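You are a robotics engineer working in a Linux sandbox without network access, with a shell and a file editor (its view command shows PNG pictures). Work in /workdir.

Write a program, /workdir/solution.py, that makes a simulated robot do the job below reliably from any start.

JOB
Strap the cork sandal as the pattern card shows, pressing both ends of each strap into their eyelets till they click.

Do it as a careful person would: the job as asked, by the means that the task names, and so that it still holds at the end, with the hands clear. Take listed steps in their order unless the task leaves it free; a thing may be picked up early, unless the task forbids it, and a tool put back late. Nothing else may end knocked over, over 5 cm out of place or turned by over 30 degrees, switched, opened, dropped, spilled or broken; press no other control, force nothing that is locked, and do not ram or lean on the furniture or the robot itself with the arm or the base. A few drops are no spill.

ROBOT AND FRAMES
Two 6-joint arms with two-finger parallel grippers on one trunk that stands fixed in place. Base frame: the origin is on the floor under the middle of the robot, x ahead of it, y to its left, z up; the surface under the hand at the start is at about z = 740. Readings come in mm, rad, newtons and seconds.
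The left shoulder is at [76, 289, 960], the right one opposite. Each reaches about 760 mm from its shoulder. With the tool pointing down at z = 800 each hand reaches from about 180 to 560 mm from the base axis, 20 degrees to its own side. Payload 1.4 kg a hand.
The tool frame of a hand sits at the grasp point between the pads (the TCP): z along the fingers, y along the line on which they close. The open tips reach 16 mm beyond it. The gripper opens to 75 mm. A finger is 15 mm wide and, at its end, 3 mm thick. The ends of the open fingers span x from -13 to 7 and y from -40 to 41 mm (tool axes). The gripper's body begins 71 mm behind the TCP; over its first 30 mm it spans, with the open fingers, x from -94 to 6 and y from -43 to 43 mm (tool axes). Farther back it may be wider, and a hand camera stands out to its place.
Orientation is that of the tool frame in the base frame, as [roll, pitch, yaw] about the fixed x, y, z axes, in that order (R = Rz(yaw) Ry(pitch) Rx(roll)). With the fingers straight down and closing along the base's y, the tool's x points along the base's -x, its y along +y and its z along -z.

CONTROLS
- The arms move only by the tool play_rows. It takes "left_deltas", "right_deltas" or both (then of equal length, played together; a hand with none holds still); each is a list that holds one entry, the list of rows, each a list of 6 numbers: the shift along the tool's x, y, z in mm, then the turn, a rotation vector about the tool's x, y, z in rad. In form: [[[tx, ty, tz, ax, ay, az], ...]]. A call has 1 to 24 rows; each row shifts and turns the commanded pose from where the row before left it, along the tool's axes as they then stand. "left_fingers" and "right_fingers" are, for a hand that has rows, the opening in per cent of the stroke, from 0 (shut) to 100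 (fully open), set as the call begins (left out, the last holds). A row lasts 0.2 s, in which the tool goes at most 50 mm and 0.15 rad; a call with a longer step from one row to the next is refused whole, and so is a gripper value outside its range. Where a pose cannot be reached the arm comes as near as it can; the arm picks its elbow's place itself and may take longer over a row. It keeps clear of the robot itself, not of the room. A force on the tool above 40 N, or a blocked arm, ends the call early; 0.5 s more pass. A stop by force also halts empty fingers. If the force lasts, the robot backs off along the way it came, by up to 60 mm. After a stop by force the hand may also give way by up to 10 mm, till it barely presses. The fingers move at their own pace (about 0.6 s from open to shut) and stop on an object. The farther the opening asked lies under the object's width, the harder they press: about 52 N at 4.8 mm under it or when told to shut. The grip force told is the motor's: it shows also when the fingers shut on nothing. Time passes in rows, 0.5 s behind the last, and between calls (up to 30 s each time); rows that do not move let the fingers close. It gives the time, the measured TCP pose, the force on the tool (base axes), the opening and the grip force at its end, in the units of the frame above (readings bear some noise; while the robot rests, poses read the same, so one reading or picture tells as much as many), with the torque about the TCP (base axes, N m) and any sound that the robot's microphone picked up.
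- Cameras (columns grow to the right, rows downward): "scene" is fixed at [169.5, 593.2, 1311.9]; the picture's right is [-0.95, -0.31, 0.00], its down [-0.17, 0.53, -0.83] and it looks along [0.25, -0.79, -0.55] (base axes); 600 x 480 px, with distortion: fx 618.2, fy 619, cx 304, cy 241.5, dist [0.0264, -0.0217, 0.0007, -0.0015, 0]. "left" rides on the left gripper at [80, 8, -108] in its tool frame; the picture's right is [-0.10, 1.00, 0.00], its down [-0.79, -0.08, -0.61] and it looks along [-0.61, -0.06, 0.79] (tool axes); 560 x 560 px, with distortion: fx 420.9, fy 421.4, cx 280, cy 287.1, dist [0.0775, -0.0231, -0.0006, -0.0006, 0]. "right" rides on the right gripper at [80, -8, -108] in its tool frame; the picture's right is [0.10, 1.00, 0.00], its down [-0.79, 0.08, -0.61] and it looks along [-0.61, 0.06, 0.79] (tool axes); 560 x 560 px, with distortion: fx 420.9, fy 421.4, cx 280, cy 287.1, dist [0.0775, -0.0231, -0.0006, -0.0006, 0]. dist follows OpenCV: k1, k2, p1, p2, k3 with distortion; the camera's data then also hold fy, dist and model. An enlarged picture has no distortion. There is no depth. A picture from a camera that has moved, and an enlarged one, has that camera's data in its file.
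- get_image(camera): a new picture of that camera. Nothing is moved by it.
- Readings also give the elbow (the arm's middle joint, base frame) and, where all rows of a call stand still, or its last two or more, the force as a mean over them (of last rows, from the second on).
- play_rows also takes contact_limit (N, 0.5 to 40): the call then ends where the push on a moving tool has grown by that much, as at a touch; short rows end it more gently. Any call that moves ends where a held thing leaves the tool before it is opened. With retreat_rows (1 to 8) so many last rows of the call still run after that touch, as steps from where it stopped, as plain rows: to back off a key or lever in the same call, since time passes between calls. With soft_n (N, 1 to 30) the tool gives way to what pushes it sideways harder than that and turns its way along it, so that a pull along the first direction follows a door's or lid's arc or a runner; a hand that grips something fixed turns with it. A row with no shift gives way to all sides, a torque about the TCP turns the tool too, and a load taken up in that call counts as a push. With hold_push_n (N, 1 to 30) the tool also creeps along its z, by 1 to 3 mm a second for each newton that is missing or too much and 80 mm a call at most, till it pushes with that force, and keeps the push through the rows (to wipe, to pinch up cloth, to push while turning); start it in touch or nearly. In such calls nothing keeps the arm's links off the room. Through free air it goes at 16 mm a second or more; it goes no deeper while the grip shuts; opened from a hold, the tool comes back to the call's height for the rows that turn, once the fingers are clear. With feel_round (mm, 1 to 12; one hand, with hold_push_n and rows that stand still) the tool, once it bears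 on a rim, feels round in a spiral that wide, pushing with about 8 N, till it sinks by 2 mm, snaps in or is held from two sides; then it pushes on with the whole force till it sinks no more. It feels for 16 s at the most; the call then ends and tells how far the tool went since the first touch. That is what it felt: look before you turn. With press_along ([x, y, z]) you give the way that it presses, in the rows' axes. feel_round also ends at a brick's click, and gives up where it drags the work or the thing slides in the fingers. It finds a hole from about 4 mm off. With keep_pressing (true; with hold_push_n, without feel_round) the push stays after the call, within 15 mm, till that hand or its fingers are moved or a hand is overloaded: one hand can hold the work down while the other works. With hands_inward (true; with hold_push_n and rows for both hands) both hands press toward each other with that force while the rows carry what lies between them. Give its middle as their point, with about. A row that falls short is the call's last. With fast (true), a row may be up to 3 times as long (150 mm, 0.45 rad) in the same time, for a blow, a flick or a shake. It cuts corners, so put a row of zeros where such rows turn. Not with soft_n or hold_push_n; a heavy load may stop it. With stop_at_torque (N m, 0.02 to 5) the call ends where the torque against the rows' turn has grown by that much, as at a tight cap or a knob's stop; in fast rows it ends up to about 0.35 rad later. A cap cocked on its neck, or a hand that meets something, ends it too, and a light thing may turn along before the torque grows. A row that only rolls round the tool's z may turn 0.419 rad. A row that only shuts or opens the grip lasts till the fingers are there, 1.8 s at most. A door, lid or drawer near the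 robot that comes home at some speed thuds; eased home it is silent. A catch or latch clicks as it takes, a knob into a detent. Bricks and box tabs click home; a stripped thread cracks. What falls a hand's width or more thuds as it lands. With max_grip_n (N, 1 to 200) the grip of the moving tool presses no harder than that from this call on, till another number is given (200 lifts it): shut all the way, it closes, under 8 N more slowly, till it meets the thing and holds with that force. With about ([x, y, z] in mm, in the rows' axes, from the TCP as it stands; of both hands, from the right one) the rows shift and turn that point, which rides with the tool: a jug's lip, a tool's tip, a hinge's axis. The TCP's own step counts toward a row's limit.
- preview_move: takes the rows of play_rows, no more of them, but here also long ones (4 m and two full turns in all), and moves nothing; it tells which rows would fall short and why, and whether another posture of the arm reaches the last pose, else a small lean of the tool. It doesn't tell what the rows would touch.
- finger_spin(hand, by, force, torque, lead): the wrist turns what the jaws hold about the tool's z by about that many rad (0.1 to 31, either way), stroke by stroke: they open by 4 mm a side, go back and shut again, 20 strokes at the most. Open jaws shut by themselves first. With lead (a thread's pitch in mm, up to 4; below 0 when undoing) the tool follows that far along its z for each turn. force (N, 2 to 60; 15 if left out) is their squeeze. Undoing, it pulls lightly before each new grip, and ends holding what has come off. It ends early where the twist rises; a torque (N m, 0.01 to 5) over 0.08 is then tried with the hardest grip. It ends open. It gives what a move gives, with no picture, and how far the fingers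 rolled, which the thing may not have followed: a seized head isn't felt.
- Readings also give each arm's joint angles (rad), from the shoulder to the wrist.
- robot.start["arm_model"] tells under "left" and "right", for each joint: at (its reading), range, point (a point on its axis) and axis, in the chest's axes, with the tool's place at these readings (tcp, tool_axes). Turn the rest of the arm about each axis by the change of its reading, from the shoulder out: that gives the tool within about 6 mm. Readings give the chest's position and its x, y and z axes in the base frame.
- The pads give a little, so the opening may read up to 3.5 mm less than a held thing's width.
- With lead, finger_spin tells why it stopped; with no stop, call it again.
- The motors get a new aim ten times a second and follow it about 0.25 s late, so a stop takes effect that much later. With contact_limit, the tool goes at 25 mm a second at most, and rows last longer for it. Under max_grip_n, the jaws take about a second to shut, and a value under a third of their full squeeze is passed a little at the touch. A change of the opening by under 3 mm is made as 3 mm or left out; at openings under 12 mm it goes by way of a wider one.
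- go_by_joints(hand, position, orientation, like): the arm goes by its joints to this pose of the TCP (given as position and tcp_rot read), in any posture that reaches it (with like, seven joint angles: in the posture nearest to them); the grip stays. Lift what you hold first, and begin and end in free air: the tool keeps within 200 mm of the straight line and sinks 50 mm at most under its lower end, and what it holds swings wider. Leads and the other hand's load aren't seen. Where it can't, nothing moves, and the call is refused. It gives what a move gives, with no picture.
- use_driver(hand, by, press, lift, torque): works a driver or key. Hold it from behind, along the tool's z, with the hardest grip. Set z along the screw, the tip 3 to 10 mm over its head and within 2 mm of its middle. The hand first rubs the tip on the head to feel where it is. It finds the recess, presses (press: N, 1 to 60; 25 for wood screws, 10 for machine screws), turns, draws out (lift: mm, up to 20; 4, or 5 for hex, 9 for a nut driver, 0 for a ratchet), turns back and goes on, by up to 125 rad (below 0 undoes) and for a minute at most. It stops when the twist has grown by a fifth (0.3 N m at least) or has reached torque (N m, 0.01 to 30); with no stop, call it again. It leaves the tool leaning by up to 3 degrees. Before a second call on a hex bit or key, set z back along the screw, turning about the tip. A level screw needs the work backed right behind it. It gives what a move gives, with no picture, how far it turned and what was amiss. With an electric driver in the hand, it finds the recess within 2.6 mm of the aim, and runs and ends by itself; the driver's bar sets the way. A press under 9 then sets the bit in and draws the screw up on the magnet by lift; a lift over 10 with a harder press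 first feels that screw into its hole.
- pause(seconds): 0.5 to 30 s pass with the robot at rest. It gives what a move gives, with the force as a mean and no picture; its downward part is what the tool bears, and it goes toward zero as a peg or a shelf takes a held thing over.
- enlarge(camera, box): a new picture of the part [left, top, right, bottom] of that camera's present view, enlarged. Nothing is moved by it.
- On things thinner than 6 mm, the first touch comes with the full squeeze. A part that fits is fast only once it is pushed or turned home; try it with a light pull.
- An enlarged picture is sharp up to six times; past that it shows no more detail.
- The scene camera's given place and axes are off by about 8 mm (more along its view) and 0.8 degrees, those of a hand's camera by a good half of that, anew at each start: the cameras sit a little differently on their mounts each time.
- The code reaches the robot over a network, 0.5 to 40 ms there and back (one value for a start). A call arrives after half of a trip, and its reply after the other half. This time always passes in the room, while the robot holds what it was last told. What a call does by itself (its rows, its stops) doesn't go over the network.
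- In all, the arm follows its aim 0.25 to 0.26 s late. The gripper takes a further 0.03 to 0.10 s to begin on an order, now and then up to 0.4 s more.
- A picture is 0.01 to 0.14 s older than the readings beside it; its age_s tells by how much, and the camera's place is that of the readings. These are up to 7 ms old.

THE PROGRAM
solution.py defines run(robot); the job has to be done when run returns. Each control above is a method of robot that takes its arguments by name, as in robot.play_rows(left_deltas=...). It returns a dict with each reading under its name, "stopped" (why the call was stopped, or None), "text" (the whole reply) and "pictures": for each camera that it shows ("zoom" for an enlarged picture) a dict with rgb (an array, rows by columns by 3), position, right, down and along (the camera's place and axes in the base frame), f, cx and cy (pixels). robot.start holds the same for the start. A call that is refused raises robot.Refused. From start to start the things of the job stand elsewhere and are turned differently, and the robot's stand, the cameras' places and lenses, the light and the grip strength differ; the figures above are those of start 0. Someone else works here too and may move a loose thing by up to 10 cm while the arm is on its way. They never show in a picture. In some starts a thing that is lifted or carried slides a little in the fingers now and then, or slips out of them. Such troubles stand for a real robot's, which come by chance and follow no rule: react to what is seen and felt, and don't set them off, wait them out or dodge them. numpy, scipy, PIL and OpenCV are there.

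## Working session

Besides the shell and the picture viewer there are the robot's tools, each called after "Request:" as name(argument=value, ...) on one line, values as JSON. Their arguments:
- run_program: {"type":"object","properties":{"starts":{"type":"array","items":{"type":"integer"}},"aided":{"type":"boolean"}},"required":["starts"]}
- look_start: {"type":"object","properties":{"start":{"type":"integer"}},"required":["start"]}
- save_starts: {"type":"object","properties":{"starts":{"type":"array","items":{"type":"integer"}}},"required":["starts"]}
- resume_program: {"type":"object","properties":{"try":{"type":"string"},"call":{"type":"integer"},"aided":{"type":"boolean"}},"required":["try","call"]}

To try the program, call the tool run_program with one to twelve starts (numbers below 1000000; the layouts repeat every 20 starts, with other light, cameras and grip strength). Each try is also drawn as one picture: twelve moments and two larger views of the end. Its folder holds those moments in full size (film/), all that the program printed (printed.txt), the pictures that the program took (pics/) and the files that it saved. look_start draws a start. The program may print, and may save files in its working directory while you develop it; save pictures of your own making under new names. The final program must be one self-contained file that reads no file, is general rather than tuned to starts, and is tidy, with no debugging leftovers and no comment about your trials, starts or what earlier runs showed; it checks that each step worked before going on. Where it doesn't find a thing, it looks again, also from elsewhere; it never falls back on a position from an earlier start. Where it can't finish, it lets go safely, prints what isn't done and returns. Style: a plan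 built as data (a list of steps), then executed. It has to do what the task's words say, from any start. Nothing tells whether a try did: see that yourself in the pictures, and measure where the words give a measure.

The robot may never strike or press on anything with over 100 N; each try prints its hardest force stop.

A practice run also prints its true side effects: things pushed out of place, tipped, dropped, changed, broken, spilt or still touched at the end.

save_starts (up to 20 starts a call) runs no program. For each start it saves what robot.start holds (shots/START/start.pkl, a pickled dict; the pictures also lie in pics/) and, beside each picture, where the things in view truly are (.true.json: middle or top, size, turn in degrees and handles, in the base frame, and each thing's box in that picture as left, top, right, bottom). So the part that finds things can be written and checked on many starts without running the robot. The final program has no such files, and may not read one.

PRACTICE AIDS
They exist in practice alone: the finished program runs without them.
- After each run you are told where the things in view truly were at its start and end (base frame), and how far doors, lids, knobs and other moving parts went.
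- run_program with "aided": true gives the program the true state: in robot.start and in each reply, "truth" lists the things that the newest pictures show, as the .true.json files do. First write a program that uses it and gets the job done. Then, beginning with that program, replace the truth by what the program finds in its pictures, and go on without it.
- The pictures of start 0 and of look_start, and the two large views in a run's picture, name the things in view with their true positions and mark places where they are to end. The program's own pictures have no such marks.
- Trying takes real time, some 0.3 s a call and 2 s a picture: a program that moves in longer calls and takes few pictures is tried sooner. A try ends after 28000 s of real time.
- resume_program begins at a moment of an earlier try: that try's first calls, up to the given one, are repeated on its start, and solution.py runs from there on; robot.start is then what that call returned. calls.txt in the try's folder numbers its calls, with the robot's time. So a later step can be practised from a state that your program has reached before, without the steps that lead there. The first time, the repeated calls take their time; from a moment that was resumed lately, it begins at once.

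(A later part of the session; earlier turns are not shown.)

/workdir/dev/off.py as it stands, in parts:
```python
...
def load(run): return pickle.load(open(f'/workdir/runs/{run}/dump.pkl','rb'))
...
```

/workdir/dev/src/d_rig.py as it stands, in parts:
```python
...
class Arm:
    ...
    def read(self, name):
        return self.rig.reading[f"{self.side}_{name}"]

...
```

```bash
cd /workdir; cat dev/src/e_cal.py dev/src/f_take.py
```

```text
# ------------------------------------------------------------------------------------ moving and looking

def room(arm, tool, gap=None, other_tool=None):
    """How far a hand keeps from the trunk, from the straps on the sole and from a margin round the other hand."""
    other, gap = arm.rig.other(arm), arm.gap() if gap is None else gap
    between = inverse(tool) @ (other.tool() if other_tool is None else other_tool)
    return min(box_gap(apply(inverse(arm.base) @ tool, hand_points(gap)), *TRUNK).min(),
               hand_gap(apply(inverse(tool), arm.rig.cords()), gap).min(initial=np.inf),
               (hand_gap(apply(between, hand_points(other.gap())), gap) - HAND_MARGINS).min(),
               (hand_gap(apply(inverse(between), hand_points(gap)), other.gap()) - HAND_MARGINS).min())


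def crowding(arm, tools, other_tool=None):
    """A cost that grows as the poses of a hand come near anything else."""
    least = min(room(arm, tool, OPENING, other_tool) for tool in tools)
    return 4 * max(20 - least, 0) + 10 * max(5 - least, 0)


def cord_gap(rig, points):
    """How far points keep from the straps on the sole, as these stand or are about to."""
    return np.linalg.norm(points[:, None] - rig.cords(any), axis=-1).min(initial=np.inf) - 5


def sight_room(arm, eye, target):
    """How far the line from an arm's camera to a target keeps from the other hand and from standing straps."""
    other = arm.rig.other(arm)
    line = target + np.arange(25, np.linalg.norm(eye - target), 8)[:, None] * unit(eye - target)
    return min(cord_gap(arm.rig, line), hand_gap(apply(inverse(other.tool()), line), other.gap()).min())


def base_pose(arm, rotation, position):
    return twist(arm.errors[17:]) @ arm.base @ pose(rotation, position)


def rest_pose(arm):
    """Out of the other hand's way and high above everything on the table."""
    return base_pose(arm, facing(0, -10), [290, 340 * arm.sign, TABLE_IN_BASE + 220])


def admitted(arm, stops):
    """Whether the robot finds that it can take a hand through these poses."""
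    postures = [arm.joints()] + [arm.solve(stop) for stop in stops]
    if min(arm.chain.margin(q) for q in postures[1:]) < 0.01:
        return False
    rows = np.vstack([rows_along(arm.chain, a, b, 4) for a, b in zip(postures, postures[1:])])
    return "fall short" not in arm.rig.robot.preview_move(**{f"{arm.side}_deltas": [rows.tolist()]})["text"]


def route(arm, target, then=()):
    """The stops on the clearest way to a pose from which the hand can go on to some others, or None."""
    def least_gap(tools):
        return np.array([min(clearance(tool, arm.gap()) for tool in tools), min(room(arm, tool) for tool in tools)])

    def shortfall(stops):
        postures = [arm.joints()] + [arm.solve(stop) for stop in stops]
        if any(q is None for q in postures):
            return np.inf
        tools = [arm.tool(a + share * (b - a)) for a, b in zip(postures, postures[1:]) for share in np.arange(8) / 8]
        return max(0, *(wanted - least_gap(tools)))

    wanted = np.minimum(least_gap([arm.tool(), target]) - 3, 15)
    ways = [[target]] + [[shifted(tool, max(height - tool[2, 3], 0) * UP) for tool in (arm.tool(), target)] + [target]
                         for height in (60, 110, 150)]
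    if arm.held is None:
        ways += [[way[0], rest_pose(arm)] + way[1:] for way in ways[1:]]
    for allowed in (0, 12):
        for way in ways:
            if shortfall(way) <= allowed and admitted(arm, way + list(then)):
                return way
    return None


def follow(arm, stops, **options):
    if stops is None:
        raise Trouble(f"the {arm.side} hand has no free way")
    for stop in stops[:-1]:
        if np.abs(difference(arm.tool(), stop)).max() > 0.1:
            arm.move(stop, **{**options, "tries": 1})
    arm.move(stops[-1], **options)


def travel(arm, *targets, **options):
    """Takes a hand to the first of some poses to which there is a way."""
    follow(arm, next(filter(None, (route(arm, target) for target in targets)), None), **options)


def retire(arm):
    travel(arm, rest_pose(arm), tries=1)


def viewpoints(arm, ray, target, distances):
    """All safe tool poses from which a ray of the camera (in its axes) meets the target."""
    tools = []
    for heading, tilt, roll, distance in itertools.product(range(-105, 106, 15), range(-45, 31, 15),
                                                           (-20, 0, 20), distances):
        tool = placing(facing(heading, tilt, roll), apply(arm.eye(), distance * unit(np.array(ray, float))), target)
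        across = -arm.sign * apply(inverse(arm.base), apply(tool, [0, 0, -200]))[1]
        if across < 90 and arm.margin(tool) > 0.12 and clearance(tool) > 25 and room(arm, tool) > 20:
            tools.append(tool)
    return tools


def sameness(direction, seen):
    """A cost for looking in about a direction that has been tried."""
    return sum(6 * max(25 - degrees_between(direction, other), 0) for other in seen)


def look_from(arm, target, direction, distance, avoid=()):
    """Takes the camera to where it looks at a target as nearly in a direction as it can, but in none to avoid."""
    def cost(tool):
        eye = (tool @ arm.eye())[:3, 3]
        return (degrees_between(target - eye, direction) + 3 * max(12 - sight_room(arm, eye, target), 0)
                + 6 * np.abs(arm.solve(tool) - arm.joints()).max() + abs(np.linalg.norm(target - eye) - distance) / 10
                + sameness(target - eye, avoid))

    travel(arm, *sorted(viewpoints(arm, (0, -0.3, 1), target, (distance, distance + 60)), key=cost)[:8], tries=1)
    return target - (arm.tool() @ arm.eye())[:3, 3]


def slanting(heading, dip):
    """The direction with this heading that goes down by the dip."""
    return level(heading) * np.cos(np.radians(dip)) - UP * np.sin(np.radians(dip))


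# ------------------------------------------------------------------------------------------- calibration

def locate_sole(rig):
    """Finds the sole roughly, with any camera and from several places, and makes its frame the arms' frame."""
    middle = pose(position=[-400, 0, TABLE - TABLE_IN_BASE])
    pictures = rig.reading["pictures"]
    for heading in (None, 25, 50):
        if heading:
            rig.move({arm: base_pose(arm, facing(-arm.sign * heading, 0), [300, 200 * arm.sign, TABLE_IN_BASE + 250])
                      for arm in rig.arms})
            pictures = {name: rig.robot.get_image(camera=name)["pictures"][name] for name in pictures}
        for name in ("scene", "left", "right"):
            view = View(pictures[name], middle @ given_frame(pictures[name]))
            frame, share = fit_sole(view, search_sole(view, 260, range(-45, 46, 3)))
            sole = view.frame @ inverse(frame)
            if share > 0.45 and sole[2, 2] > 0.98 and abs(sole[2, 3]) < 50:
                sole = pose(turn(np.radians(heading_of(sole[:3, 0])) * UP), sole[:3, 3] * [1, 1, 0])
                for arm in rig.arms:
                    arm.base = inverse(sole) @ middle
                rig.move({arm: rest_pose(arm) for arm in rig.arms}, tries=1)
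                rig.located = True
                return
    raise Trouble("the sole was not found")


def sight_sole(arm, reach=0):
    """Takes a picture. If enough eyelets show in it near where they should, the arm learns from it."""
    view = arm.view()
    expected = view.frame
    if reach:
        view.frame, _ = fit_sole(view, search_sole(view, reach, range(-9, 10, 3)))
    names = arm.rig.empty_eyelets()
    count, covariance = register(view, names, 8, (10, 0.08))
    if count >= np.clip(len(names) - 2, 2, 5) and np.linalg.norm(difference(view.frame, expected)[3:]) < 0.2:
        pivot = np.eye(6)
        pivot[:3, 3:] = np.cross(np.eye(3), [0, 0, 150])
        looseness = pivot @ np.diag(np.r_[[0.5] * 3, [0.002] * 3] ** 2) @ pivot.T
        arm.sole_sights.append((arm.joints(), view.frame, np.linalg.inv(np.linalg.cholesky(covariance + looseness))))
        arm.learn()
    else:
        view.frame = expected
    return view


def calibrate(rig, side):
    """A hand looks at the sole from postures as unlike as can be, and at each fingertip against the cork."""
    arm = rig.arm(side)
    arm.fingers(STROKE, 1)
    postures = [arm.solve(tool) for tool in viewpoints(arm, (0, -0.25, 1), np.zeros(3), (210, 260))
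                if (tool @ arm.eye())[2, 3] > 100]
    if not postures:
        raise Trouble("the sole is out of reach")
    chosen = [min(postures, key=lambda q: np.linalg.norm(q - arm.joints()))]
    for _ in range(13):
        chosen.append(max(postures, key=lambda q: min(np.linalg.norm((q - c) * [2, 2, 1, 1, 1.5, 0.6]) for c in chosen)))
    for batch in chosen[:8], chosen[8:11], chosen[11:]:
        while batch and len(arm.sole_sights) < 8:
            batch.sort(key=lambda q: np.abs(q - arm.joints()).max())
            stops = route(arm, arm.tool(batch.pop(0)))
            if stops:
                follow(arm, stops, tries=1)
                sight_sole(arm, 60 if len(arm.sole_sights) < 4 else 0)
    if len(arm.sole_sights) < 5:
        raise Trouble(f"the {arm.side} camera saw too little of the sole")
    for finger in (1, -1):
        tip = TIP + [0, finger * arm.gap() / 2, 0]
        tools = viewpoints(arm, apply(inverse(arm.eye()), tip), np.array([50.0, 0, 0]), (220, 250))
        tools.sort(key=lambda tool: np.abs(arm.solve(tool) - arm.joints()).max() - (tool @ arm.eye())[2, 3] / 150)
        for first in range(0, 32, 8):
            travel(arm, *tools[first:first + 8], tries=1)
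            view = arm.zoom(apply(arm.tool(), tip), 15)
            view.frame = arm.eye()
            pixel = find_fingertip(view, tip)
            if pixel is not None:
                arm.tip_sights.append((view, tip, pixel))
                break
        else:
            raise Trouble(f"a fingertip of the {arm.side} hand was not seen")
    arm.learn()
    arm.calibrated = True
    retire(arm)


# ------------------------------------------------------------------------------------------ taking an end

PAD_POINT = np.array([3.3, 0.0, 12.3])    # where a held barrel's axis crosses the pads, in tool axes
PAD_SETBACK = 8.0                         # and how far behind the end's middle that is
LYING = TABLE + 6


def hold(slant):
    """An end's pose in the tool's frame, with the pin turned from the fingers by the slant, away from the camera."""
    rotation = turn([0, -np.radians(slant), 0])
    return pose(rotation, PAD_POINT + PAD_SETBACK * rotation[:, 2])


def slant_of(held):
    return np.degrees(np.arctan2(-held[0, 2], held[2, 2]))


def upright(held, heading, place):
    """The tool pose with this heading that holds an end pin down, with its middle at a place."""
    roll = np.degrees(np.arcsin(held[1, 2]))
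    rotation = facing(heading, 0, roll) @ turn([0, np.radians(slant_of(held)), 0])
    return placing(rotation, held[:3, 3], place)


def tool_heading(tool):
    return heading_of(np.cross(tool[:3, 1], UP))


def easy_heading(arm, held):
    """The heading that keeps a hand with an upright end on its own side of the sole."""
    return arm.sign * (75 if slant_of(held) > 0 else -50)


def unease(arm, *tools):
    """A cost that grows as poses come near the limits of the arm."""
    margin = min(arm.margin(tool) for tool in tools)
    return 300 * max(0.3 - margin, 0) + 1000 * (margin < 0.04)


def refit(views, guess, doubt, swing):
    """Fits a loose end anew; its axis may turn by about swing (rad), but one that lies on the table stays level."""
    lying = guess[2, 3] < LYING + 5

    def prior(end):
        return np.r_[(end[:3, 3] - guess[:3, 3]) / 4, (end[:3, 2] - guess[:3, 2]) / swing,
                     lying * end[2, 2] / 0.02, lying * (end[2, 3] - LYING) / 2]

    end, lengths = fit_end(views, guess, [doubt] * len(views), prior, reaches=(4, 2.5, 1.5, 0.9))
    return pointing(end[:3, 2] * [1, 1, not lying], end[:3, 3]), min(lengths)


def find_ends(views, places):
    """The loose ends that all the views show near some places."""
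    ends = []
    for place in places:
        if min(np.linalg.norm(place - eyelet - HOME * UP) for eyelet in EYELETS.values()) > 10:
            end, score = search_end(views, place, place[2] < LYING + 5)
            if score > 0.35:
                end, length = refit(views, end, 1.0, 0.2)
                if length > 24:
                    ends.append(end)
    return ends


def table_spots(view):
    """Where the brass patches of a view would be if they were ends that lie on the table."""
    eye, spots = view.frame[:3, 3], brass_spots(view)
    return [eye + ray * (LYING - eye[2]) / ray[2] for ray in (view.rays(spots) if len(spots) else []) if ray[2] < -0.5]


def backed_off(tool, distance=40):
    return tool @ pose(position=[0, 0, -distance])


def approach(end, held, distance):
    """The tool pose at a distance before a grasp: over an end that lies on the table, else back along the fingers."""
    tool = end @ inverse(held)
    return shifted(tool, (distance + 0.5) * UP) if end[2, 3] < LYING + 4 else backed_off(tool, distance)


def grasps(arm, end, slant):
    """The ways in which a hand can take an end, as (cost, the end, its pose in the tool's frame)."""
    ways = []
    for spin, aside in itertools.product(range(0, 360, 6), (0, -3, 3) if end[2, 3] < 0 else (0,)):
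        held = shifted(hold(slant), [0, aside, 0]) @ pose(turn(np.radians(spin) * UP))
        tools = end @ inverse(held), approach(end, held, 40)
        clear = min(clearance(tool, OPENING, max(145, end[0, 3] + 25)) for tool in tools)
        if clear > 0 and unease(arm, *tools) < 1000:
            veer = abs((tool_heading(tools[0]) - easy_heading(arm, held) + 180) % 360 - 180)
            ways.append((unease(arm, *tools) + crowding(arm, tools) + 15 * max(3 - clear, 0) + 3 * abs(aside)
                         + veer / 2 + 70 * abs(tools[0][2, 1]), end, held))
    return ways


def grip(arm, ways):
    """Comes up to a loose end by the best of some ways, looks again as it does, and takes it by the barrel."""
    arm.fingers(OPENING, 1)
    for _, end, held in sorted(ways, key=lambda way: way[0])[:12]:
        beyond = shifted(approach(end, held, -3), 8 * unit(arm.rig.other(arm).tool()[:3, 3] - end[:3, 3]))
        stops = route(arm, approach(end, held, 40), [beyond])
        if stops:
            break
    else:
        raise Trouble("no end of the strap is within reach")
    follow(arm, stops)
    for distance, within in (14, 2), (4, 1.2):
        close = arm.zoom(end[:3, 3], 18 + distance)
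        fitted, length = refit([close], shifted(end, misplacement(close, end, distance - 2)), 0.01, 0.08)
        if length < 20:
            raise Trouble("the strap's end is no longer where it was seen")
        end = pose(turn(np.cross(end[:3, 2], fitted[:3, 2])) @ end[:3, :3], fitted[:3, 3])
        arm.move(approach(end, held, distance), step=6, within=within)
    arm.move(approach(end, held, 0), step=2, tries=1)
    arm.fingers(0, 6)
    if not arm.on_barrel():
        raise Trouble("the fingers missed the barrel")
    held = inverse(arm.tool()) @ end
    arm.held = pose(hold(slant_of(held))[:3, :3], held[:3, 3] * [1, 0, 1])


def release(arm):
    """Opens the fingers and draws them back."""
    arm.held = None
    arm.fingers(OPENING)
    if arm.tool()[2, 3] < 200:
        arm.move(backed_off(arm.tool(), 50), step=10, within=10)


def own_eyelet(arm, colour):
    """A strap's eyelet on the side of an arm."""
    return next(name for name in EYELETS if COLOUR[name] == colour and name[1] == arm.side[0].upper())


def pick_up(rig, colour):
    """Takes an end of a strap from the table, with the hand on whose side it lies."""
    first = next(names[0] for strap, *names in PATTERN if strap == colour)
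    for arm in sorted(rig.arms, key=lambda hand: own_eyelet(hand, colour) != first):
        ways = []
        arm.fingers(STROKE, 1)
        for x, y in (70, 140), (70, 220), (-80, 170), (0, 100), (0, 290), (140, 180):
            look_from(arm, np.array([x, y * arm.sign, TABLE]), -UP, 300)
            view = sight_sole(arm)
            ends = [end for end in find_ends([view], table_spots(view)) if strap_colour([view], end) == colour]
            ways += [way for end in ends for way in grasps(arm, end, 45)]
            if any(way[0] < 150 for way in ways):
                break
        if ways:
            grip(arm, ways)
            arm.move(shifted(arm.tool(), 150 * UP), tries=1, step=20)
            return
        retire(arm)
    raise Trouble("no end of it was found within reach")


def present(arm, colour):
    """Turns the held end pin down where the other hand can best take the free one; gives that end's likely pose."""
    taker, ways, drop = arm.rig.other(arm), [], STRAP_DROP[colour]
    for x, y, height, veer in itertools.product((-90, -60, -30, 0, 30), (20, 50, 80), (55, 75), (-20, -10, 0, 10)):
        heading = easy_heading(arm, arm.held) + arm.sign * veer
        place = np.array([x, arm.sign * y, height + drop])
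        tool = upright(arm.held, heading, place)
        free = pointing(slanting(heading + 180, 50 + 0.32 * drop), place - 96 * level(heading) - drop * UP)
        cost = unease(arm, tool) + abs(veer) / 2 + abs(x + 30) / 5 + abs(y - 50) / 5 + abs(height - 75) / 2
        cost += 3 * max(55 - np.linalg.norm(arm.rig.cords() - free[:3, 3], axis=1).min(initial=99), 0)
        ways.append((cost, heading, tool, free))
    ways = [(cost + min([way[0] for way in grasps(taker, free, -40)], default=1000), heading, tool, free)
            for cost, heading, tool, free in sorted(ways, key=lambda way: way[0])[:25]]
    _, heading, tool, free = min(ways, key=lambda way: way[0])
    aside = [tool[0, 3], arm.sign * 130, max(tool[2, 3], 150)]
    stops = [stop for stop in (pose(facing(heading, tilt), aside) for tilt in range(-30, 31, 5)) if arm.margin(stop) > 0.08]
    for stop in stops[:1] + stops[-1:] + [tool]:
        travel(arm, stop, step=25, tries=1)
    return free


def take_over(rig, colour):
    """Takes the end that hangs from the other hand."""
    holder, = rig.holders()
    arm, views, seen = rig.other(holder), [], []
    free = present(holder, colour)[:3, 3]
    arm.fingers(STROKE, 1)
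    for veer in (-15, 15):
        seen.append(look_from(arm, free, slanting(-arm.sign * (40 + veer), 22), 240, seen))
        views.append(sight_sole(arm))
    places = [place for place in crossings(*views)
              if np.linalg.norm(place - free) < 50 < np.linalg.norm(place - holder.end()[:3, 3])]
    grip(arm, [(cost + extra, end, held) for found in find_ends(views, places) for slant, extra in ((-40, 0), (-46, 30))
               for cost, end, held in grasps(arm, found, slant)])
```

```bash
cd /workdir; cat dev/src/g_press.py dev/src/h_run.py dev/src/dbg.py dev/src/x4.py
```

```text
# ------------------------------------------------------------------------------------- pressing an end in

STIFFNESS = np.array([300, 260, 200, 12, 12, 12.0])    # of the joints, in N m for each rad
GIVE = np.array([0, 0, 0, 0.01, 0.016, 0])             # what they give that the motors don't read, in rad for each N m
ENTERED = 2.2                                          # a pin that is this deep is surely in its hole
SEATED = 9.6                                           # and one that is this deep is home


def over(arm, heading, name, height, shift=(0, 0, 0)):
    """The tool pose that holds the pin upright with its tip at a height over an eyelet."""
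    return upright(arm.held, heading, EYELETS[name] + shift + (height + PIN_TIP[2]) * UP)


def tip_offset(arm, name):
    """Where the held pin's tip is, seen from the middle of an eyelet."""
    return apply(arm.end(), PIN_TIP) - EYELETS[name]


def entered(arm, name):
    offset = tip_offset(arm, name)
    return offset[2] < -ENTERED and np.linalg.norm(offset[:2]) < 6


def stance(arm, name):
    """The heading with which a hand best presses its end into an eyelet."""
    def cost(heading):
        home = over(arm, heading, name, HOME - PIN_TIP[2])
        tools = home, shifted(home, 25 * UP), backed_off(home)
        return (unease(arm, *tools) + crowding(arm, tools, rest_pose(arm.rig.other(arm)))
                + 0.5 * abs(heading - easy_heading(arm, arm.held)))

    return min(range(-120, 121, 3), key=cost)


def escort_pose(arm, name, lead, avoid=()):
    """Where a hand keeps its end while the other, from the pose lead, presses into an eyelet.

    There the cord is slack, the eyelet is in sight (in no direction to avoid), and the way to its partner is free.
    """
    eyelet, ways = EYELETS[name], []
    sights = eyelet + np.outer([0, 12, 25], UP)
    for bearing, distance, height in itertools.product(range(-50, 51, 10), (0.4, 0.45), (0.22, 0.28)):
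        place = eyelet + STRAP_LENGTH[COLOUR[name]] * (height * UP - distance * level(tool_heading(lead) + bearing))
        path = np.linspace(place, EYELETS[PARTNER[name]] + 30 * UP, 12)
        hindrance = 8 * max(15 - cord_gap(arm.rig, np.vstack([path, path - 13 * UP])), 0) + abs(bearing) / 3
        for veer in range(-63, 64, 7):
            tool = upright(arm.held, easy_heading(arm, arm.held) + veer, place)
            eye = tool @ arm.eye()
            rays, direction = apply(inverse(eye), sights), eyelet - eye[:3, 3]
            if (np.abs(rays[:, :2]) < 0.58 * rays[:, 2:]).all() and arm.margin(tool) > 0.05:
                lines = np.linspace(sights, eye[:3, 3], 40)[6:32].reshape(-1, 3)
                sight = min(hand_gap(apply(inverse(tool), lines), arm.gap()).min(), cord_gap(arm.rig, lines) + 5,
                            end_gap(apply(inverse(tool @ arm.held), lines)).min())
                aside = abs((heading_of(direction) - tool_heading(lead) + 90) % 180 - 90)
                ways.append((unease(arm, tool) + crowding(arm, [tool], lead) + 15 * max(14 - sight, 0)
                             + max(45 - aside, 0) / 2 + hindrance + sameness(direction, avoid), tool))
    if not ways:
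        raise Trouble(f"the {arm.side} hand has no place beside eyelet {name}")
    return min(ways, key=lambda way: way[0])[1]


def watch(arm, name, heading, avoid=()):
    """Takes the other hand to where its camera has the arm's eyelet in sight."""
    other = arm.rig.other(arm)
    if other.held is None:
        other.fingers(STROKE, 1)
        look_from(other, EYELETS[name], slanting(heading - other.sign * 70, 30), 260, avoid)
    else:
        other.move(escort_pose(other, name, over(arm, heading, name, 0), avoid), step=12)


def measure_end(views, guess, doubt, hands, ends, names):
    """Fits a held end to pictures that are first corrected by the named eyelets in them.

    hands (each a tool pose and an opening) and other ends may be in the way.
    """
    def behind_fingers(view, points):
        lines = sight_lines(points, view.frame[:3, 3])
        return np.min([hand_gap(apply(inverse(tool), lines), gap) for tool, gap in hands], axis=(0, -1)) < 1

    def covered(view, points):
        lines = sight_lines(points, view.frame[:3, 3])
        gaps = np.min([end_gap(apply(inverse(end), lines)) for end in ends + [guess]], axis=(0, -1))
        return behind_fingers(view, points) | (gaps < 1)

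    def unclear(view, points):
        eye = view.frame[:3, 3]
        beads = [eyelet - eye for eyelet in EYELETS.values()]
        rays = unit(points - eye)
        rings = np.linalg.norm(rays[:, None] * eye[2] / -rays[:, None, 2:] - beads, axis=-1).min(axis=1)
        beads = np.reshape([apply(end, [0, 0, z]) - eye for end in ends for z in (-9, -3, 3, 8)], (-1, 3))
        metal = np.linalg.norm(np.cross(rays[:, None], beads), axis=-1).min(axis=1, initial=np.inf)
        return behind_fingers(view, points) | (rings < RING_BANDS[3] + 1) | (metal < 7.5) | (points[:, 2] < 1)

    def prior(end):
        return np.r_[(end[:3, 3] - guess[:3, 3]) / doubt, (end[:3, 2] - guess[:3, 2]) / 0.03]

    counts = [register(view, names, 5, (2, 0.008), covered)[0] for view in views]
    end, lengths = fit_end(views, guess, [0.15 if count else 1.5 for count in counts], prior, unclear,
                           reaches=(doubt + 1, 2, 1.2, 0.8))
    return end, lengths, counts


def sight_end(arm, name, heading, doubt):
    """Learns from the pictures of both hands where a held end is; the other hand moves until it sees it well."""
    rig, other, seen = arm.rig, arm.rig.other(arm), []
    for _ in range(4):
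        if seen:
            watch(arm, name, heading, seen)
        middle = (arm.end()[:3, 3] + EYELETS[name]) / 2
        views = [arm.zoom(middle, 55), other.zoom(middle, 30)]
        ends = [pointing(-UP, EYELETS[filled] + HOME * UP) for filled in rig.filled]
        ends += [hand.end() for hand in rig.holders() if hand is other]
        hands = [(hand.tool(), hand.gap()) for hand in rig.arms]
        end, lengths, counts = measure_end(views, arm.end(), doubt, hands, ends, rig.empty_eyelets())
        if lengths[1] > 18 and counts[1]:
            arm.held = inverse(arm.tool()) @ end
            return
        seen.append(EYELETS[name] - views[1].frame[:3, 3])
    raise Trouble(f"the end over eyelet {name} was not seen well")


def steer(arm, target, within):
    """Brings the pin's tip to where it is in the target pose, as closely as the sticking joints allow."""
    tip = apply(arm.held, PIN_TIP)
    for _ in range(5):
        arm.move(target, step=8, tries=1)
        if np.linalg.norm((apply(arm.tool(), tip) - apply(target, tip)) * [1, 1, 0.4]) < within:
            return


def peck(arm, name, heading):
    """Comes down on an eyelet in a zigzag, aiming a little short: the tip slides ahead when it touches."""
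    ahead = -np.sign(slant_of(arm.held)) * level(heading)
    for _ in range(3):
        steer(arm, over(arm, heading, name, 3, -0.7 * ahead), 0.6)
        sight_end(arm, name, heading, 1)
        miss = tip_offset(arm, name) + 0.7 * ahead
        if np.linalg.norm(miss[:2]) < 0.9:
            break
    swings = np.array([0, 0, 0, 0, 1, -1, 1, -1, 1, -1, 0])[:, None] * 1.5 * np.cross(UP, ahead)
    shifts = swings - np.linspace(0, 1, len(swings))[:, None] * (miss + 4 * UP)
    postures = [arm.solve(shifted(arm.tool(), shift)) for shift in shifts]
    arm.rig.play({arm: np.vstack([rows_along(arm.chain, a, b, 1) for a, b in zip(postures, postures[1:])])})


def press(arm, name, heading):
    """Pushes straight down with a growing force, till the pin has snapped or proves to miss. Gives its depth."""
    rig, snaps, after = arm.rig, arm.rig.snaps, 0
    axes = arm.chain.forward(arm.solve(over(arm, heading, name, tip_offset(arm, name)[2])))[0][:3, :3]
    command, force = arm.joints(), np.array(arm.read("force"))
    for push in np.r_[4:27:1.5, [27] * 2]:
        jacobian, lack = arm.chain.jacobian(arm.joints()), push * UP - force
        bend = jacobian @ (GIVE * jacobian[2] * push)
        step = np.r_[-0.4 * lack[:2], -np.clip(0.6 * lack[2], 0, 3), 0, 0, 0]
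        righting = np.r_[0, 0, 0, 0.5 * rotvec(turn(-bend[3:]) @ axes @ arm.read_pose()[:3, :3].T)]
        goal = command + jacobian.T @ step / STIFFNESS + np.linalg.solve(jacobian, righting)
        rig.play({arm: np.vstack([rows_along(arm.chain, command, goal, 1), np.zeros((3, 6))])})
        command, force = goal, np.array(arm.read("mean force"))
        after += rig.snaps > snaps
        offset = tip_offset(arm, name) + 1000 * bend[:3] * force[2] / push
        if after > 2 and push > 15 or push > 11 and offset[2] > -ENTERED or np.linalg.norm(offset) > 16:
            break
    for share in (0.5, 1):
        goal = command + share * (arm.joints() - command)
        rig.play({arm: rows_along(arm.chain, command, goal, 3)})
        command = goal
    if np.linalg.norm(offset) > 16:
        raise Trouble("the end gave way in the fingers")
    return -offset[2]


def shift_grip(arm):
    """Takes an end that stands in its eyelet higher up, so that the fingers no longer meet the sole."""
    end, arm.held = arm.end(), None
    arm.fingers(OPENING)
    arm.move(shifted(arm.tool(), 2.5 * UP), within=1, tries=5)
    arm.fingers(0, 6)
    arm.held = inverse(arm.tool()) @ end


def plug(arm, name, heading):
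    """Presses the held end into an eyelet and lets go. A pin that has entered stays in: it would lift the sole."""
    rig, snaps, shifts = arm.rig, arm.rig.snaps, 0
    if not entered(arm, name):
        sight_end(arm, name, heading, 3)
    depth = -tip_offset(arm, name)[2]
    for _ in range(10):
        if depth < ENTERED:
            if depth > -3:
                arm.move(shifted(arm.tool(), 6 * UP), tries=1)
            peck(arm, name, heading)
        elif depth > 6 and shifts < 2:
            shift_grip(arm)
            shifts += 1
        depth = press(arm, name, heading)
        if rig.snaps > snaps:
            break
    else:
        raise Trouble(f"it did not snap into eyelet {name}")
    try:
        if depth < SEATED and shifts < 2:
            shift_grip(arm)
            press(arm, name, heading)
    finally:
        rig.filled.add(name)
        release(arm)


def press_first(rig, colour):
    """Both hands carry the strap down to the sole, and the one that picked it up presses its end in."""
    arm = max(rig.arms, key=lambda hand: slant_of(hand.held))
    other, name = rig.other(arm), own_eyelet(arm, colour)
    heading = stance(arm, name)
    if not entered(arm, name):
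        targets = {arm: over(arm, heading, name, 10, 20 * level(heading)),
                   other: escort_pose(other, name, over(arm, heading, name, 0))}
        rise = {arm: 20 + rig.cords()[:, 2].max(initial=20), other: rig.cords()[:, 2].max(initial=20)}
        rig.move({hand: shifted(targets[hand], rise[hand] * UP) for hand in rig.arms}, step=15, tries=1)
        rig.move(targets, step=12)
    plug(arm, name, heading)
    retire(arm)


def press_last(rig, colour):
    """Presses the other end in while the free hand watches."""
    arm, = rig.holders()
    name = own_eyelet(arm, colour)
    heading = stance(arm, name)
    if not entered(arm, name):
        arm.move(over(arm, heading, name, 22), step=12, tries=1)
        arm.move(over(arm, heading, name, 10), step=12)
        watch(arm, name, heading)
    plug(arm, name, heading)
    retire(rig.other(arm))
    retire(arm)


# ---------------------------------------------------------------------------------------------- the plan

Step = collections.namedtuple("Step", "title action arguments goal")


def plugged(rig, colour):
    return sum(COLOUR[name] == colour for name in rig.filled)


def secured(rig, colour):
    """How many ends of the strap that is being worked on are in an eyelet or in a hand."""
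    return plugged(rig, colour) + len(rig.holders())


def strap_steps(colour):
    return [Step(f"pick up the {colour} strap", pick_up, [colour], lambda rig: secured(rig, colour) >= 1),
            Step(f"take the {colour} strap's other end", take_over, [colour], lambda rig: secured(rig, colour) >= 2),
            Step(f"press the {colour} strap's first end in", press_first, [colour],
                 lambda rig: plugged(rig, colour) >= 1),
            Step(f"press the {colour} strap's other end in", press_last, [colour],
                 lambda rig: plugged(rig, colour) == 2)]


PLAN = [Step("find the sole", locate_sole, [], lambda rig: rig.located),
        Step("calibrate the left hand", calibrate, ["left"], lambda rig: rig.arm("left").calibrated),
        Step("calibrate the right hand", calibrate, ["right"], lambda rig: rig.arm("right").calibrated),
        *(step for colour, *_ in PATTERN for step in strap_steps(colour))]
TRIES = 5


def regroup(rig):
    """Takes the hands that hold no end out of the way."""
    for arm in rig.arms:
        if arm.held is None and rig.located:
            release(arm)
            retire(arm)


def run(robot):
    rig, failures = Rig(robot), collections.Counter()
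    while steps := [step for step in PLAN if not step.goal(rig)]:
        step = steps[0]
        try:
            step.action(rig, *step.arguments)
        except (Trouble, robot.Refused) as trouble:
            failures[step.title] += 1
            print(f"Could not {step.title}: {trouble}")
            if failures[step.title] == TRIES:
                print("Not done:", "; ".join(step.title for step in steps))
                return
            regroup(rig)
    print("All straps are in.")


# ---- development wrapper
import pickle, time, traceback
np.set_printoptions(precision=2, suppress=True, linewidth=200)
LOG = []; DUMP = []
class Spy:
    def __init__(s, robot):
        s.r = robot; s.start = robot.start; s.Refused = robot.Refused; s.n = 0; s.truth = robot.start.get('truth'); LOG.append(('start', {}, robot.start))
    def __getattr__(s, name):
        def call(**k):
            o = getattr(s.r, name)(**k); s.n += 1; LOG.append((name, k, o))
            if name in ('get_image', 'enlarge'): s.truth = o.get('truth')
            x = [l for l in o['text'].split('\n') if not l.startswith(('left', 'right', 'chest', 't:', 'truth', 'stops so'))]
            if x and x != ['heard: snap'] and name == 'play_rows': print('   [%d]' % s.n, x)
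            return o
        return call
SPY = [None]
def plain(v):
    if isinstance(v, View): return dict(view=True, rgb=v.rgb.astype(np.uint8), frame=v.frame.copy(), focal=v.focal, centre=v.centre, dist=v.dist)
    if isinstance(v, (list, tuple)): return [plain(x) for x in v]
    if isinstance(v, Arm): return v.side
    if isinstance(v, Rig) or callable(v): return None
    if type(v).__name__ == 'End': return dict(end=True, **v.__dict__)
    return v.copy() if isinstance(v, np.ndarray) else v
def dumped(name):
    f = globals()[name]
    def g(*a, **k):
        rec = dict(name=name, args=plain(a), kw={x:plain(y) for x,y in k.items()}, n=SPY[0].n, truth=SPY[0].truth); DUMP.append(rec)
        r = f(*a, **k); rec['out'] = plain(r); return r
    globals()[name] = g
def finish():
    slim = [(n, k, {a: b for a, b in o.items() if a != 'pictures' or n == 'start'}) for n, k, o in LOG]
    pickle.dump(slim, open('log.pkl', 'wb')); pickle.dump(DUMP, open('dump.pkl', 'wb'))
def STATE(rig):
    DUMP.append(dict(name='state',n=SPY[0].n,filled=set(rig.filled),arms={a.side:dict(base=a.base,errors=a.errors.copy(),mount=a.mount,held=a.held,sole_sights=list(a.sole_sights)) for a in rig.arms}))
for n in ('find_ends','refit','measure_end'): dumped(n)
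def tru(rig,colour=''):
    B=[np.array(t['centre']) for _,_,o in LOG for t in (o.get('truth') or []) if t['name']=='cork sandal sole']
    return [(np.array(t['centre'])-B[0]-[0,0,12],t.get('tilt')) for t in rig.robot.truth or [] if t['name'].endswith(colour+' strap end')] if B else []
RIG=[None]
_measure=measure_end
def measure_end(views,guess,*a):
    o=_measure(views,guess,*a); e=o[0]; T=sorted(tru(RIG[0]),key=lambda t:np.linalg.norm(t[0]-e[:3,3]))[:1]
    name=min(EYELETS,key=lambda k:np.linalg.norm(EYELETS[k]-e[:3,3])); tip=lambda e:(apply(e,PIN_TIP)-EYELETS[name]).round(1)
    print(' ',SPY[0].n,name,'pred',tip(guess),'tip',tip(e),np.degrees(e[:2,2]).round(),np.array(o[1]).round(),np.array(o[2]),*[((t[0]-EYELETS[name]-13*UP).round(1).tolist(),t[1]) for t in T]); return o
_press=press
def press(arm,name,h):
    a=tip_offset(arm,name); n=SPY[0].n; s=arm.rig.snaps; d=_press(arm,name,h)
    print(' ',SPY[0].n,'press',arm.rig.snaps>s,SPY[0].n-n,a.round(1),tip_offset(arm,name).round(1),'depth %.1f'%d); return d
def off(arm): return (hold(slant_of(arm.held))[:3,:3].T@(arm.held[:3,3]-hold(slant_of(arm.held))[:3,3])).round(1)
def wrap(step):
    def act(rig,*a):
        RIG[0]=rig
        try: step.action(rig,*a)
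        finally:
            STATE(rig); print(SPY[0].n,step.title,[(h.side,h.gap(),off(h).tolist()) for h in rig.holders()],'t',rig.reading['t'],round(time.process_time()))
    return step._replace(action=act)
PLAN=[wrap(s) for s in PLAN]
_run=run
def run(robot):
    SPY[0]=Spy(robot)
    try: _run(SPY[0])
    except Exception: traceback.print_exc()
    finish()
```

```bash
cd /workdir; grep -l "cap" dev/*.py; cat dev/sub.py; cat dev/t40.py; cat dev/off.py | head -70; ls -la --time-style=full-iso runs | tail -8
```

```text
def sub(f,a,b):
    f='/workdir/dev/src/'+f; s=open(f).read(); assert s.count(a)==1,(f,a,s.count(a)); open(f,'w').write(s.replace(a,b))
def between(f,a,b,new):
    f='/workdir/dev/src/'+f; s=open(f).read(); i=s.index(a); j=s.index(b,i+1) if b else len(s); open(f,'w').write(s[:i]+new+s[j:])
exec(open('/workdir/dev/off.py').read())
ims=[]
for a in sys.argv[1:]:
    run,ns=a.split(':'); D=load(run)
    for n in ns.split(','):
        d=[d for d in D if d['name']=='measure_end' and d['n']==int(n)][0]
        views=[V(v) for v in d['args'][0]]; e,l,c=measure_end(views,*d['args'][1:])
        t=min(truths(d,run),key=lambda t:np.linalg.norm(t[1]-e[:3,3]))
        print(run,n,e[:3,3]-t[1],np.round(l),c)
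        for v in views:
            im,f=crop(v,e[:3,3],17); im=np.clip(im*(200/np.percentile(im,95)),0,255).astype(np.uint8)
            dots(im,f(v.project(apply(e,silhouette(v,e)[0]))),r=1)
            dots(im,f(v.project(apply(e,[(3.5*np.cos(a),3.5*np.sin(a),-13) for a in np.arange(20)*np.pi/10]))),(255,0,255),r=1)
            ims.append(label(im,n))
sheet(ims,4,400)
import pickle,sys,glob,json,time
exec(open('/workdir/dev/core.py').read())
np.set_printoptions(precision=2,suppress=True,linewidth=200)
def V(d):
    v=View.__new__(View); v.rgb=d['rgb'].astype(np.float32); v.frame=d['frame'].copy(); v.focal=d['focal']; v.centre=d['centre']; v.dist=d['dist']; return v
def load(run): return pickle.load(open(f'/workdir/runs/{run}/dump.pkl','rb'))
def log(run): return pickle.load(open(f'/workdir/runs/{run}/log.pkl','rb'))
def sheet(ims,cols=4,size=400,out='/workdir/view/m.png'):
    rows=(len(ims)+cols-1)//cols; W=np.zeros((rows*size,cols*size,3),np.uint8)
    for i,im in enumerate(ims):
        im=np.clip(im,0,255).astype(np.uint8)
        if im.ndim==2: im=np.dstack([im]*3)
        k=size/max(im.shape[:2]); im=cv2.resize(im,None,fx=k,fy=k,interpolation=cv2.INTER_AREA if k<1 else cv2.INTER_LINEAR)[:size,:size]
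        W[i//cols*size:i//cols*size+im.shape[0],i%cols*size:i%cols*size+im.shape[1]]=im
    cv2.imwrite(out,W[...,::-1])
def dots(im,px,col=(0,255,255),r=1):
    for p in np.reshape(px,(-1,2)):
        if np.isfinite(p).all(): cv2.circle(im,tuple(int(x) for x in np.rint(np.clip(p,-5000,5000)*16)),int(r*16),col,-1,cv2.LINE_AA,4)
    return im
def label(im,t,col=(255,0,255)): cv2.putText(im,t,(5,22),0,0.7,col,2); return im
def crop(v,p,r,size=400,img=None):
    c=v.project(p); s=v.scale(p); k=size/(2*r*s); M=np.array([[k,0,size/2-k*c[0]],[0,k,size/2-k*c[1]]])
    im=cv2.warpAffine(v.rgb if img is None else img,M,(size,size),flags=cv2.INTER_CUBIC); im=np.clip(im,0,255).astype(np.uint8)
    if im.ndim==2: im=np.dstack([im]*3)
    return im,(lambda px:(px-c)*k+size/2)
def overlay(v,end,r=18,img=None,gain=1):
    im,f=crop(v,end[:3,3],r,img=img); im=np.clip(im*float(gain),0,255).astype(np.uint8); return dots(im,f(v.project(apply(end,silhouette(v,end)[0]))),r=1)
def truths(d,run,colour=''):
    s=[t for _,_,o in log(run) for t in (o.get('truth') or []) if t['name']=='cork sandal sole'][0]; c=np.array(s['centre'])+[0,0,12]
    return [(t['name'][:5],np.array(t['centre'])-c,t.get('yaw'),t.get('tilt')) for t in d['truth'] if t['name'].endswith(colour+' strap end')]
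def scatter(x,y,cols,title='',size=500):
    im=np.full((size,size,3),255,np.uint8); x=np.array(x,float); y=np.array(y,float); lo=np.array([x.min(),y.min()]); hi=np.array([x.max(),y.max()])
    P=lambda a,b:(int(40+(a-lo[0])/(hi[0]-lo[0]+1e-9)*(size-55)),int(size-30-(b-lo[1])/(hi[1]-lo[1]+1e-9)*(size-55)))
    for t in np.linspace(0,1,6):
        a,b=lo+t*(hi-lo); cv2.line(im,P(a,lo[1]),P(a,hi[1]),(220,220,220)); cv2.line(im,P(lo[0],b),P(hi[0],b),(220,220,220))
        cv2.putText(im,'%.3g'%a,(P(a,0)[0]-15,size-10),0,0.4,(0,0,0)); cv2.putText(im,'%.3g'%b,(0,P(0,b)[1]),0,0.4,(0,0,0))
    for a,b,c in zip(x,y,cols): cv2.circle(im,P(a,b),2,tuple(int(v) for v in c),-1)
    cv2.putText(im,title,(50,15),0,0.5,(0,0,0)); return im
drwxr-xr-x  4 agent agent 4096 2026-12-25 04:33:19.133693206 +0000 028_start9
drwxr-xr-x  4 agent agent 4096 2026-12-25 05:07:32.033779793 +0000 029_start0
drwxr-xr-x  4 agent agent 4096 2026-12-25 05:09:59.353786007 +0000 029_start2
drwxr-xr-x  4 agent agent 4096 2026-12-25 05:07:17.473779179 +0000 029_start9
drwxr-xr-x  4 agent agent 4096 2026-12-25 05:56:07.101902746 +0000 030_start0
drwxr-xr-x  4 agent agent 4096 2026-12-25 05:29:22.569835070 +0000 030_start2
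drwxr-xr-x  4 agent agent 4096 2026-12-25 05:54:48.173899417 +0000 030_start9
drwxr-xr-x  4 agent agent 4096 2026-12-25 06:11:30.777941705 +0000 031_start9
```

```bash
cd /workdir; cat runs/030_start9/printed.txt | cut -c1-170; python3 - <<'E'
exec(open('/workdir/dev/off.py').read())
for run in ('030_start0','030_start9','030_start2','029_start0','029_start2','029_start9'):
    D=load(run); print(run,[d['n'] for d in D if d['name']=='measure_end'])
E
```

```text
1 find the sole [] t 5.8 4
34 calibrate the left hand [] t 42.3 13
70 calibrate the right hand [] t 80.3 22
85 pick up the red strap [('right', 10.5, [0.3, 0.0, -0.1])] t 99.0 23
108 take the red strap's other end [('left', 10.5, [-1.7, 0.0, -0.1]), ('right', 10.5, [0.3, 0.0, -0.1])] t 127.0 31
  112 2R pred [  5.6 -19.1   9.7] tip [  4.8 -17.1   8.8] [-1.  0.] [10. 43.] [2 0] ([5.5, -18.9, 10.0], 1)
  115 2R pred [  5.8 -19.4   9.6] tip [  4.5 -18.1   9.7] [-0.  0.] [ 8. 37.] [2 1] ([5.5, -18.9, 9.0], 1)
  121 2R pred [-0.1 -0.8  2.5] tip [ 1.1 -3.2  1.7] [ 1. -1.] [ 4. 39.] [2 1] ([1.5, -3.9, 1.0], 1)
  126 2R pred [ 0.5 -0.6  2.5] tip [ 1.4 -1.   2.9] [-1. -0.] [ 4. 37.] [2 1] ([1.5, -0.9, 3.0], 2)
  130 2R pred [-0.2 -0.4  3.2] tip [-0.1 -1.4  2.2] [ 0. -0.] [ 4. 34.] [2 1] ([-0.5, -1.9, 2.0], 1)
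  144 press True 13 [ 0.4  0.  -1.3] [  1.4  -2.1 -10.8] depth 10.3
148 press the red strap's first end in [('left', 10.5, [-1.7, 0.0, -0.1])] t 170.7 36
  155 1L pred [ 1.1 -1.5 11.7] tip [-0.5 -2.5 13. ] [1. 1.] [39. 39.] [3 1] ([0.2, -2.1, 13.0], 1)
  162 1L pred [-0.1 -0.3  3.5] tip [-0.  -0.2  3.5] [1. 0.] [34. 38.] [3 2] ([1.2, -0.1, 3.0], 1)
  176 press True 13 [-0.4  0.6 -1.8] [ -1.5   1.  -10.2] depth 12.8
182 press the red strap's other end in [] t 211.9 38
197 pick up the white strap [('left', 10.5, [0.7, 0.0, 0.4])] t 230.9 39
219 take the white strap's other end [('left', 10.5, [0.7, 0.0, 0.4]), ('right', 10.5, [0.2, 0.0, -0.8])] t 257.3 46
220 press the white strap's first end in [('left', 10.5, [0.7, 0.0, 0.4]), ('right', 10.5, [0.2, 0.0, -0.8])] t 261.8 48
Could not press the white strap's first end in: a hand fell short of its pose
  225 2L pred [ 3.7 18.3 12.3] tip [ 7.3 15.9 13.8] [ 1. -1.] [13. 38.] [0 1] ([3.5, 14.9, 16.0], 1)
  232 2L pred [-0.9  0.9  1.3] tip [-1.5 -0.3  1.5] [-0.  0.] [ 8. 27.] [1 0] ([-4.5, 0.9, 2.0], 1)
  236 2L pred [-1.8  4.  -0.4] tip [-5.3  3.9 -1.7] [-0.  1.] [10. 25.] [1 1] ([-5.5, 3.9, 0.0], 2)
  243 2L pred [1.9 0.9 3.9] tip [1.4 2.8 4.4] [-0.  1.] [ 7. 36.] [1 1] ([1.5, 3.9, 4.0], 1)
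  250 2L pred [0.8 1.  3.4] tip [1.  1.6 2.8] [0. 0.] [ 5. 35.] [1 1] ([0.5, 1.9, 3.0], 1)
  264 press True 13 [-0.1  0.  -1.1] [ -0.4  -0.3 -10.8] depth 9.4
  291 press False 20 [ -0.4  -0.3 -10.8] [ -0.2   0.6 -11.7] depth 11.4
295 press the white strap's first end in [('right', 10.5, [0.2, 0.0, -0.8])] t 344.3 53
  302 1R pred [-0.2 -0.8 10.9] tip [-1.2 -2.9 12.8] [-0.  0.] [32. 29.] [1 1] ([-0.8, -2.2, 12.0], 0)
  305 1R pred [-0.  -0.6  3.1] tip [ 0.8 -2.   2.7] [-1. -0.] [34. 29.] [1 1] ([1.2, -1.2, 3.0], 0)
  310 1R pred [-0.3 -0.4  3.5] tip [-0.2 -1.2  3. ] [0. 0.] [34. 30.] [1 1] ([0.2, -0.2, 3.0], 1)
  324 press True 13 [ 0.1 -0.3 -0.9] [ -0.6  -0.3 -11.3] depth 15.2
330 press the white strap's other end in [] t 383.9 55
346 pick up the green strap [('right', 10.5, [0.1, 0.0, -0.0])] t 403.3 56
369 take the green strap's other end [('left', 10.5, [1.3, 0.0, 0.4]), ('right', 10.5, [0.1, 0.0, -0.0])] t 430.7 64
  373 3R pred [  5.3 -16.9  11.2] tip [  7.3 -14.9  15. ] [-0. -1.] [ 6. 39.] [2 1] ([6.8, -19.3, 13.0], 0)
  377 3R pred [ 0.7 -0.9  3. ] tip [ 0.5 -1.7  2.6] [-0. -1.] [ 1. 35.] [2 1] ([-0.2, -6.3, 0.0], 1)
  383 3R pred [ 0.1 -0.5  3.1] tip [-0.6 -1.1  2.3] [-0.  0.] [ 1. 34.] [2 2] ([-1.2, -4.3, 0.0], 2)
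  392 press False 8 [-1.   0.4  1.3] [-1.2  0.4  1.3] depth -1.5
  399 3R pred [ 0.4 -0.7  3.9] tip [-0.5 -0.3  4. ] [-0. -1.] [ 2. 42.] [2 1] ([-1.2, -2.3, 2.0], 2)
  414 press True 14 [0.8 1.9 0.7] [ 1.5  1.1 -8.7] depth 7.5
  441 press False 20 [ 1.5  1.1 -8.7] [ 0.5  2.  -9.2] depth 9.3
445 press the green strap's first end in [('left', 10.5, [1.3, 0.0, 0.4])] t 520.9 69
  452 3L pred [ 1.2 -0.7 12.2] tip [ 2.7 -0.6 12.7] [-0.  1.] [29. 21.] [1 1] ([1.8, -1.0, 12.0], 1)
  459 3L pred [ 0.4 -0.2  2.7] tip [-0.6 -0.7  2.7] [-1.  1.] [25. 22.] [1 0] ([-1.2, -1.0, 3.0], 0)
  464 3L pred [ 0.6 -0.3  2.8] tip [-0.6 -0.7  3. ] [-0. -0.] [29. 36.] [1 0] ([-1.2, -1.0, 3.0], 0)
  469 3L pred [ 0.7 -0.3  2.8] tip [-0.1 -1.   3.1] [ 1. -1.] [30. 22.] [1 1] ([-1.2, -1.0, 3.0], 0)
  476 3L pred [-1.4 -0.1  2. ] tip [-1.3 -0.   1.4] [0. 0.] [25. 24.] [0 0] ([-1.2, 1.0, 1.0], 1)
  483 3L pred [-1.1 -0.2  3. ] tip [-1.1  1.2  2.3] [-1.  1.] [29. 25.] [1 0] ([-1.2, 1.0, 2.0], 1)
  488 3L pred [-1.  -0.3  3.1] tip [-0.9  0.9  2.6] [-1.  0.] [30. 28.] [1 0] ([-1.2, 0.0, 2.0], 1)
  493 3L pred [-0.9 -0.3  3.2] tip [-0.6  0.1  1.8] [-4.  2.] [22. 12.] [1 0] ([-1.2, 0.0, 2.0], 1)
493 press the green strap's other end in [('left', 10.5, [0.2, 0.2, -0.3])] t 558.3 74
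Could not press the green strap's other end in: the end over eyelet 3L was not seen well
  504 3L pred [-1.   0.8 12.3] tip [-0.3  0.2 11.6] [-1.  1.] [27. 20.] [1 0] ([-1.2, 1.0, 12.0], 1)
  509 3L pred [-1.1  0.9 12.1] tip [-0.8  1.  11.8] [-0.  0.] [28. 35.] [1 0] ([-1.2, 1.0, 12.0], 1)
  514 3L pred [-1.3  1.  12.2] tip [-0.9  1.1 11.7] [0. 0.] [31. 34.] [1 1] ([-1.2, 1.0, 11.0], 1)
  520 3L pred [0.  0.4 2.6] tip [-0.4  0.2  2.6] [ 0. -0.] [29. 32.] [1 1] ([-1.2, 0.0, 2.0], 1)
  536 press True 15 [-0.8 -0.6 -1.4] [ -0.4  -0.4 -11. ] depth 14.4
542 press the green strap's other end in [] t 613.0 77
557 pick up the black strap [('left', 10.5, [0.6, 0.0, 0.3])] t 632.1 78
581 take the black strap's other end [('left', 10.5, [0.6, 0.0, 0.3])] t 660.1 86
Could not take the black strap's other end: the fingers missed the barrel
607 take the black strap's other end [('left', 10.5, [0.6, 0.0, 0.3]), ('right', 10.5, [-0.4, 0.0, -1.0])] t 692.3 94
  612 4L pred [ 6.5 18.7 11.3] tip [ 5.2 17.7 12.5] [1. 1.] [ 8. 40.] [2 0] ([4.9, 18.1, 12.0], 1)
  616 4L pred [ 6.2 18.9 11.1] tip [ 5.5 16.8 12.6] [ 1. -0.] [ 9. 41.] [2 1] ([4.9, 19.1, 12.0], 1)
  622 4L pred [0.5 0.5 2.7] tip [1.4 2.6 2.7] [-0.  0.] [ 6. 42.] [1 2] ([0.9, 3.1, 2.0], 1)
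  629 4L pred [0.  0.2 3.7] tip [-0.   1.2  3.2] [-0.  0.] [ 4. 37.] [1 2] ([-0.1, 1.1, 3.0], 0)
  643 press True 13 [ 1.1  0.3 -1.7] [  1.3   1.5 -10.2] depth 8.2
  670 press False 20 [  1.3   1.5 -10.2] [  0.2   0.8 -10.7] depth 9.1
674 press the black strap's first end in [('right', 10.5, [-0.4, 0.0, -1.0])] t 773.1 99
  681 4R pred [ 0.4 -0.  11.8] tip [ 0.4 -1.2 11.3] [-0. -1.] [41. 36.] [0 1] ([1.9, -0.9, 11.0], 1)
  688 4R pred [-1.2  0.2  3.7] tip [-1.5 -0.   3.5] [-0. -1.] [38. 31.] [0 1] ([-0.1, 0.1, 3.0], 1)
  693 4R pred [-0.3 -0.1  3.5] tip [-0.   0.6  3.4] [0. 0.] [39. 33.] [0 1] ([-0.1, 1.1, 3.0], 1)
  700 4R pred [-0.8 -0.3  3.6] tip [-0.9 -0.8  3.8] [ 0. -0.] [39. 32.] [0 1] ([-0.1, -0.9, 3.0], 0)
  717 press True 16 [ 0.6 -0.6 -2.5] [  0.2  -0.5 -11.5] depth 14.0
723 press the black strap's other end in [] t 824.4 101
All straps are in.
030_start0 [115, 119, 122, 196, 201, 288, 292, 347, 351, 415, 422, 429, 433, 484, 491, 496, 501, 506, 511, 516, 521, 526, 683, 686, 693, 697, 750, 757, 763]
030_start9 [112, 115, 121, 126, 130, 155, 162, 225, 232, 236, 243, 250, 302, 305, 310, 373, 377, 383, 399, 452, 459, 464, 469, 476, 483, 488, 493, 504, 509, 514, 520, 612, 616, 622, 629, 681, 688, 693, 700]
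030_start2 [117, 122, 129, 132, 136, 142, 195, 202]
029_start0 [116, 122, 127]
029_start2 [193, 200, 207, 211, 218]
029_start9 [112, 118, 122]
```

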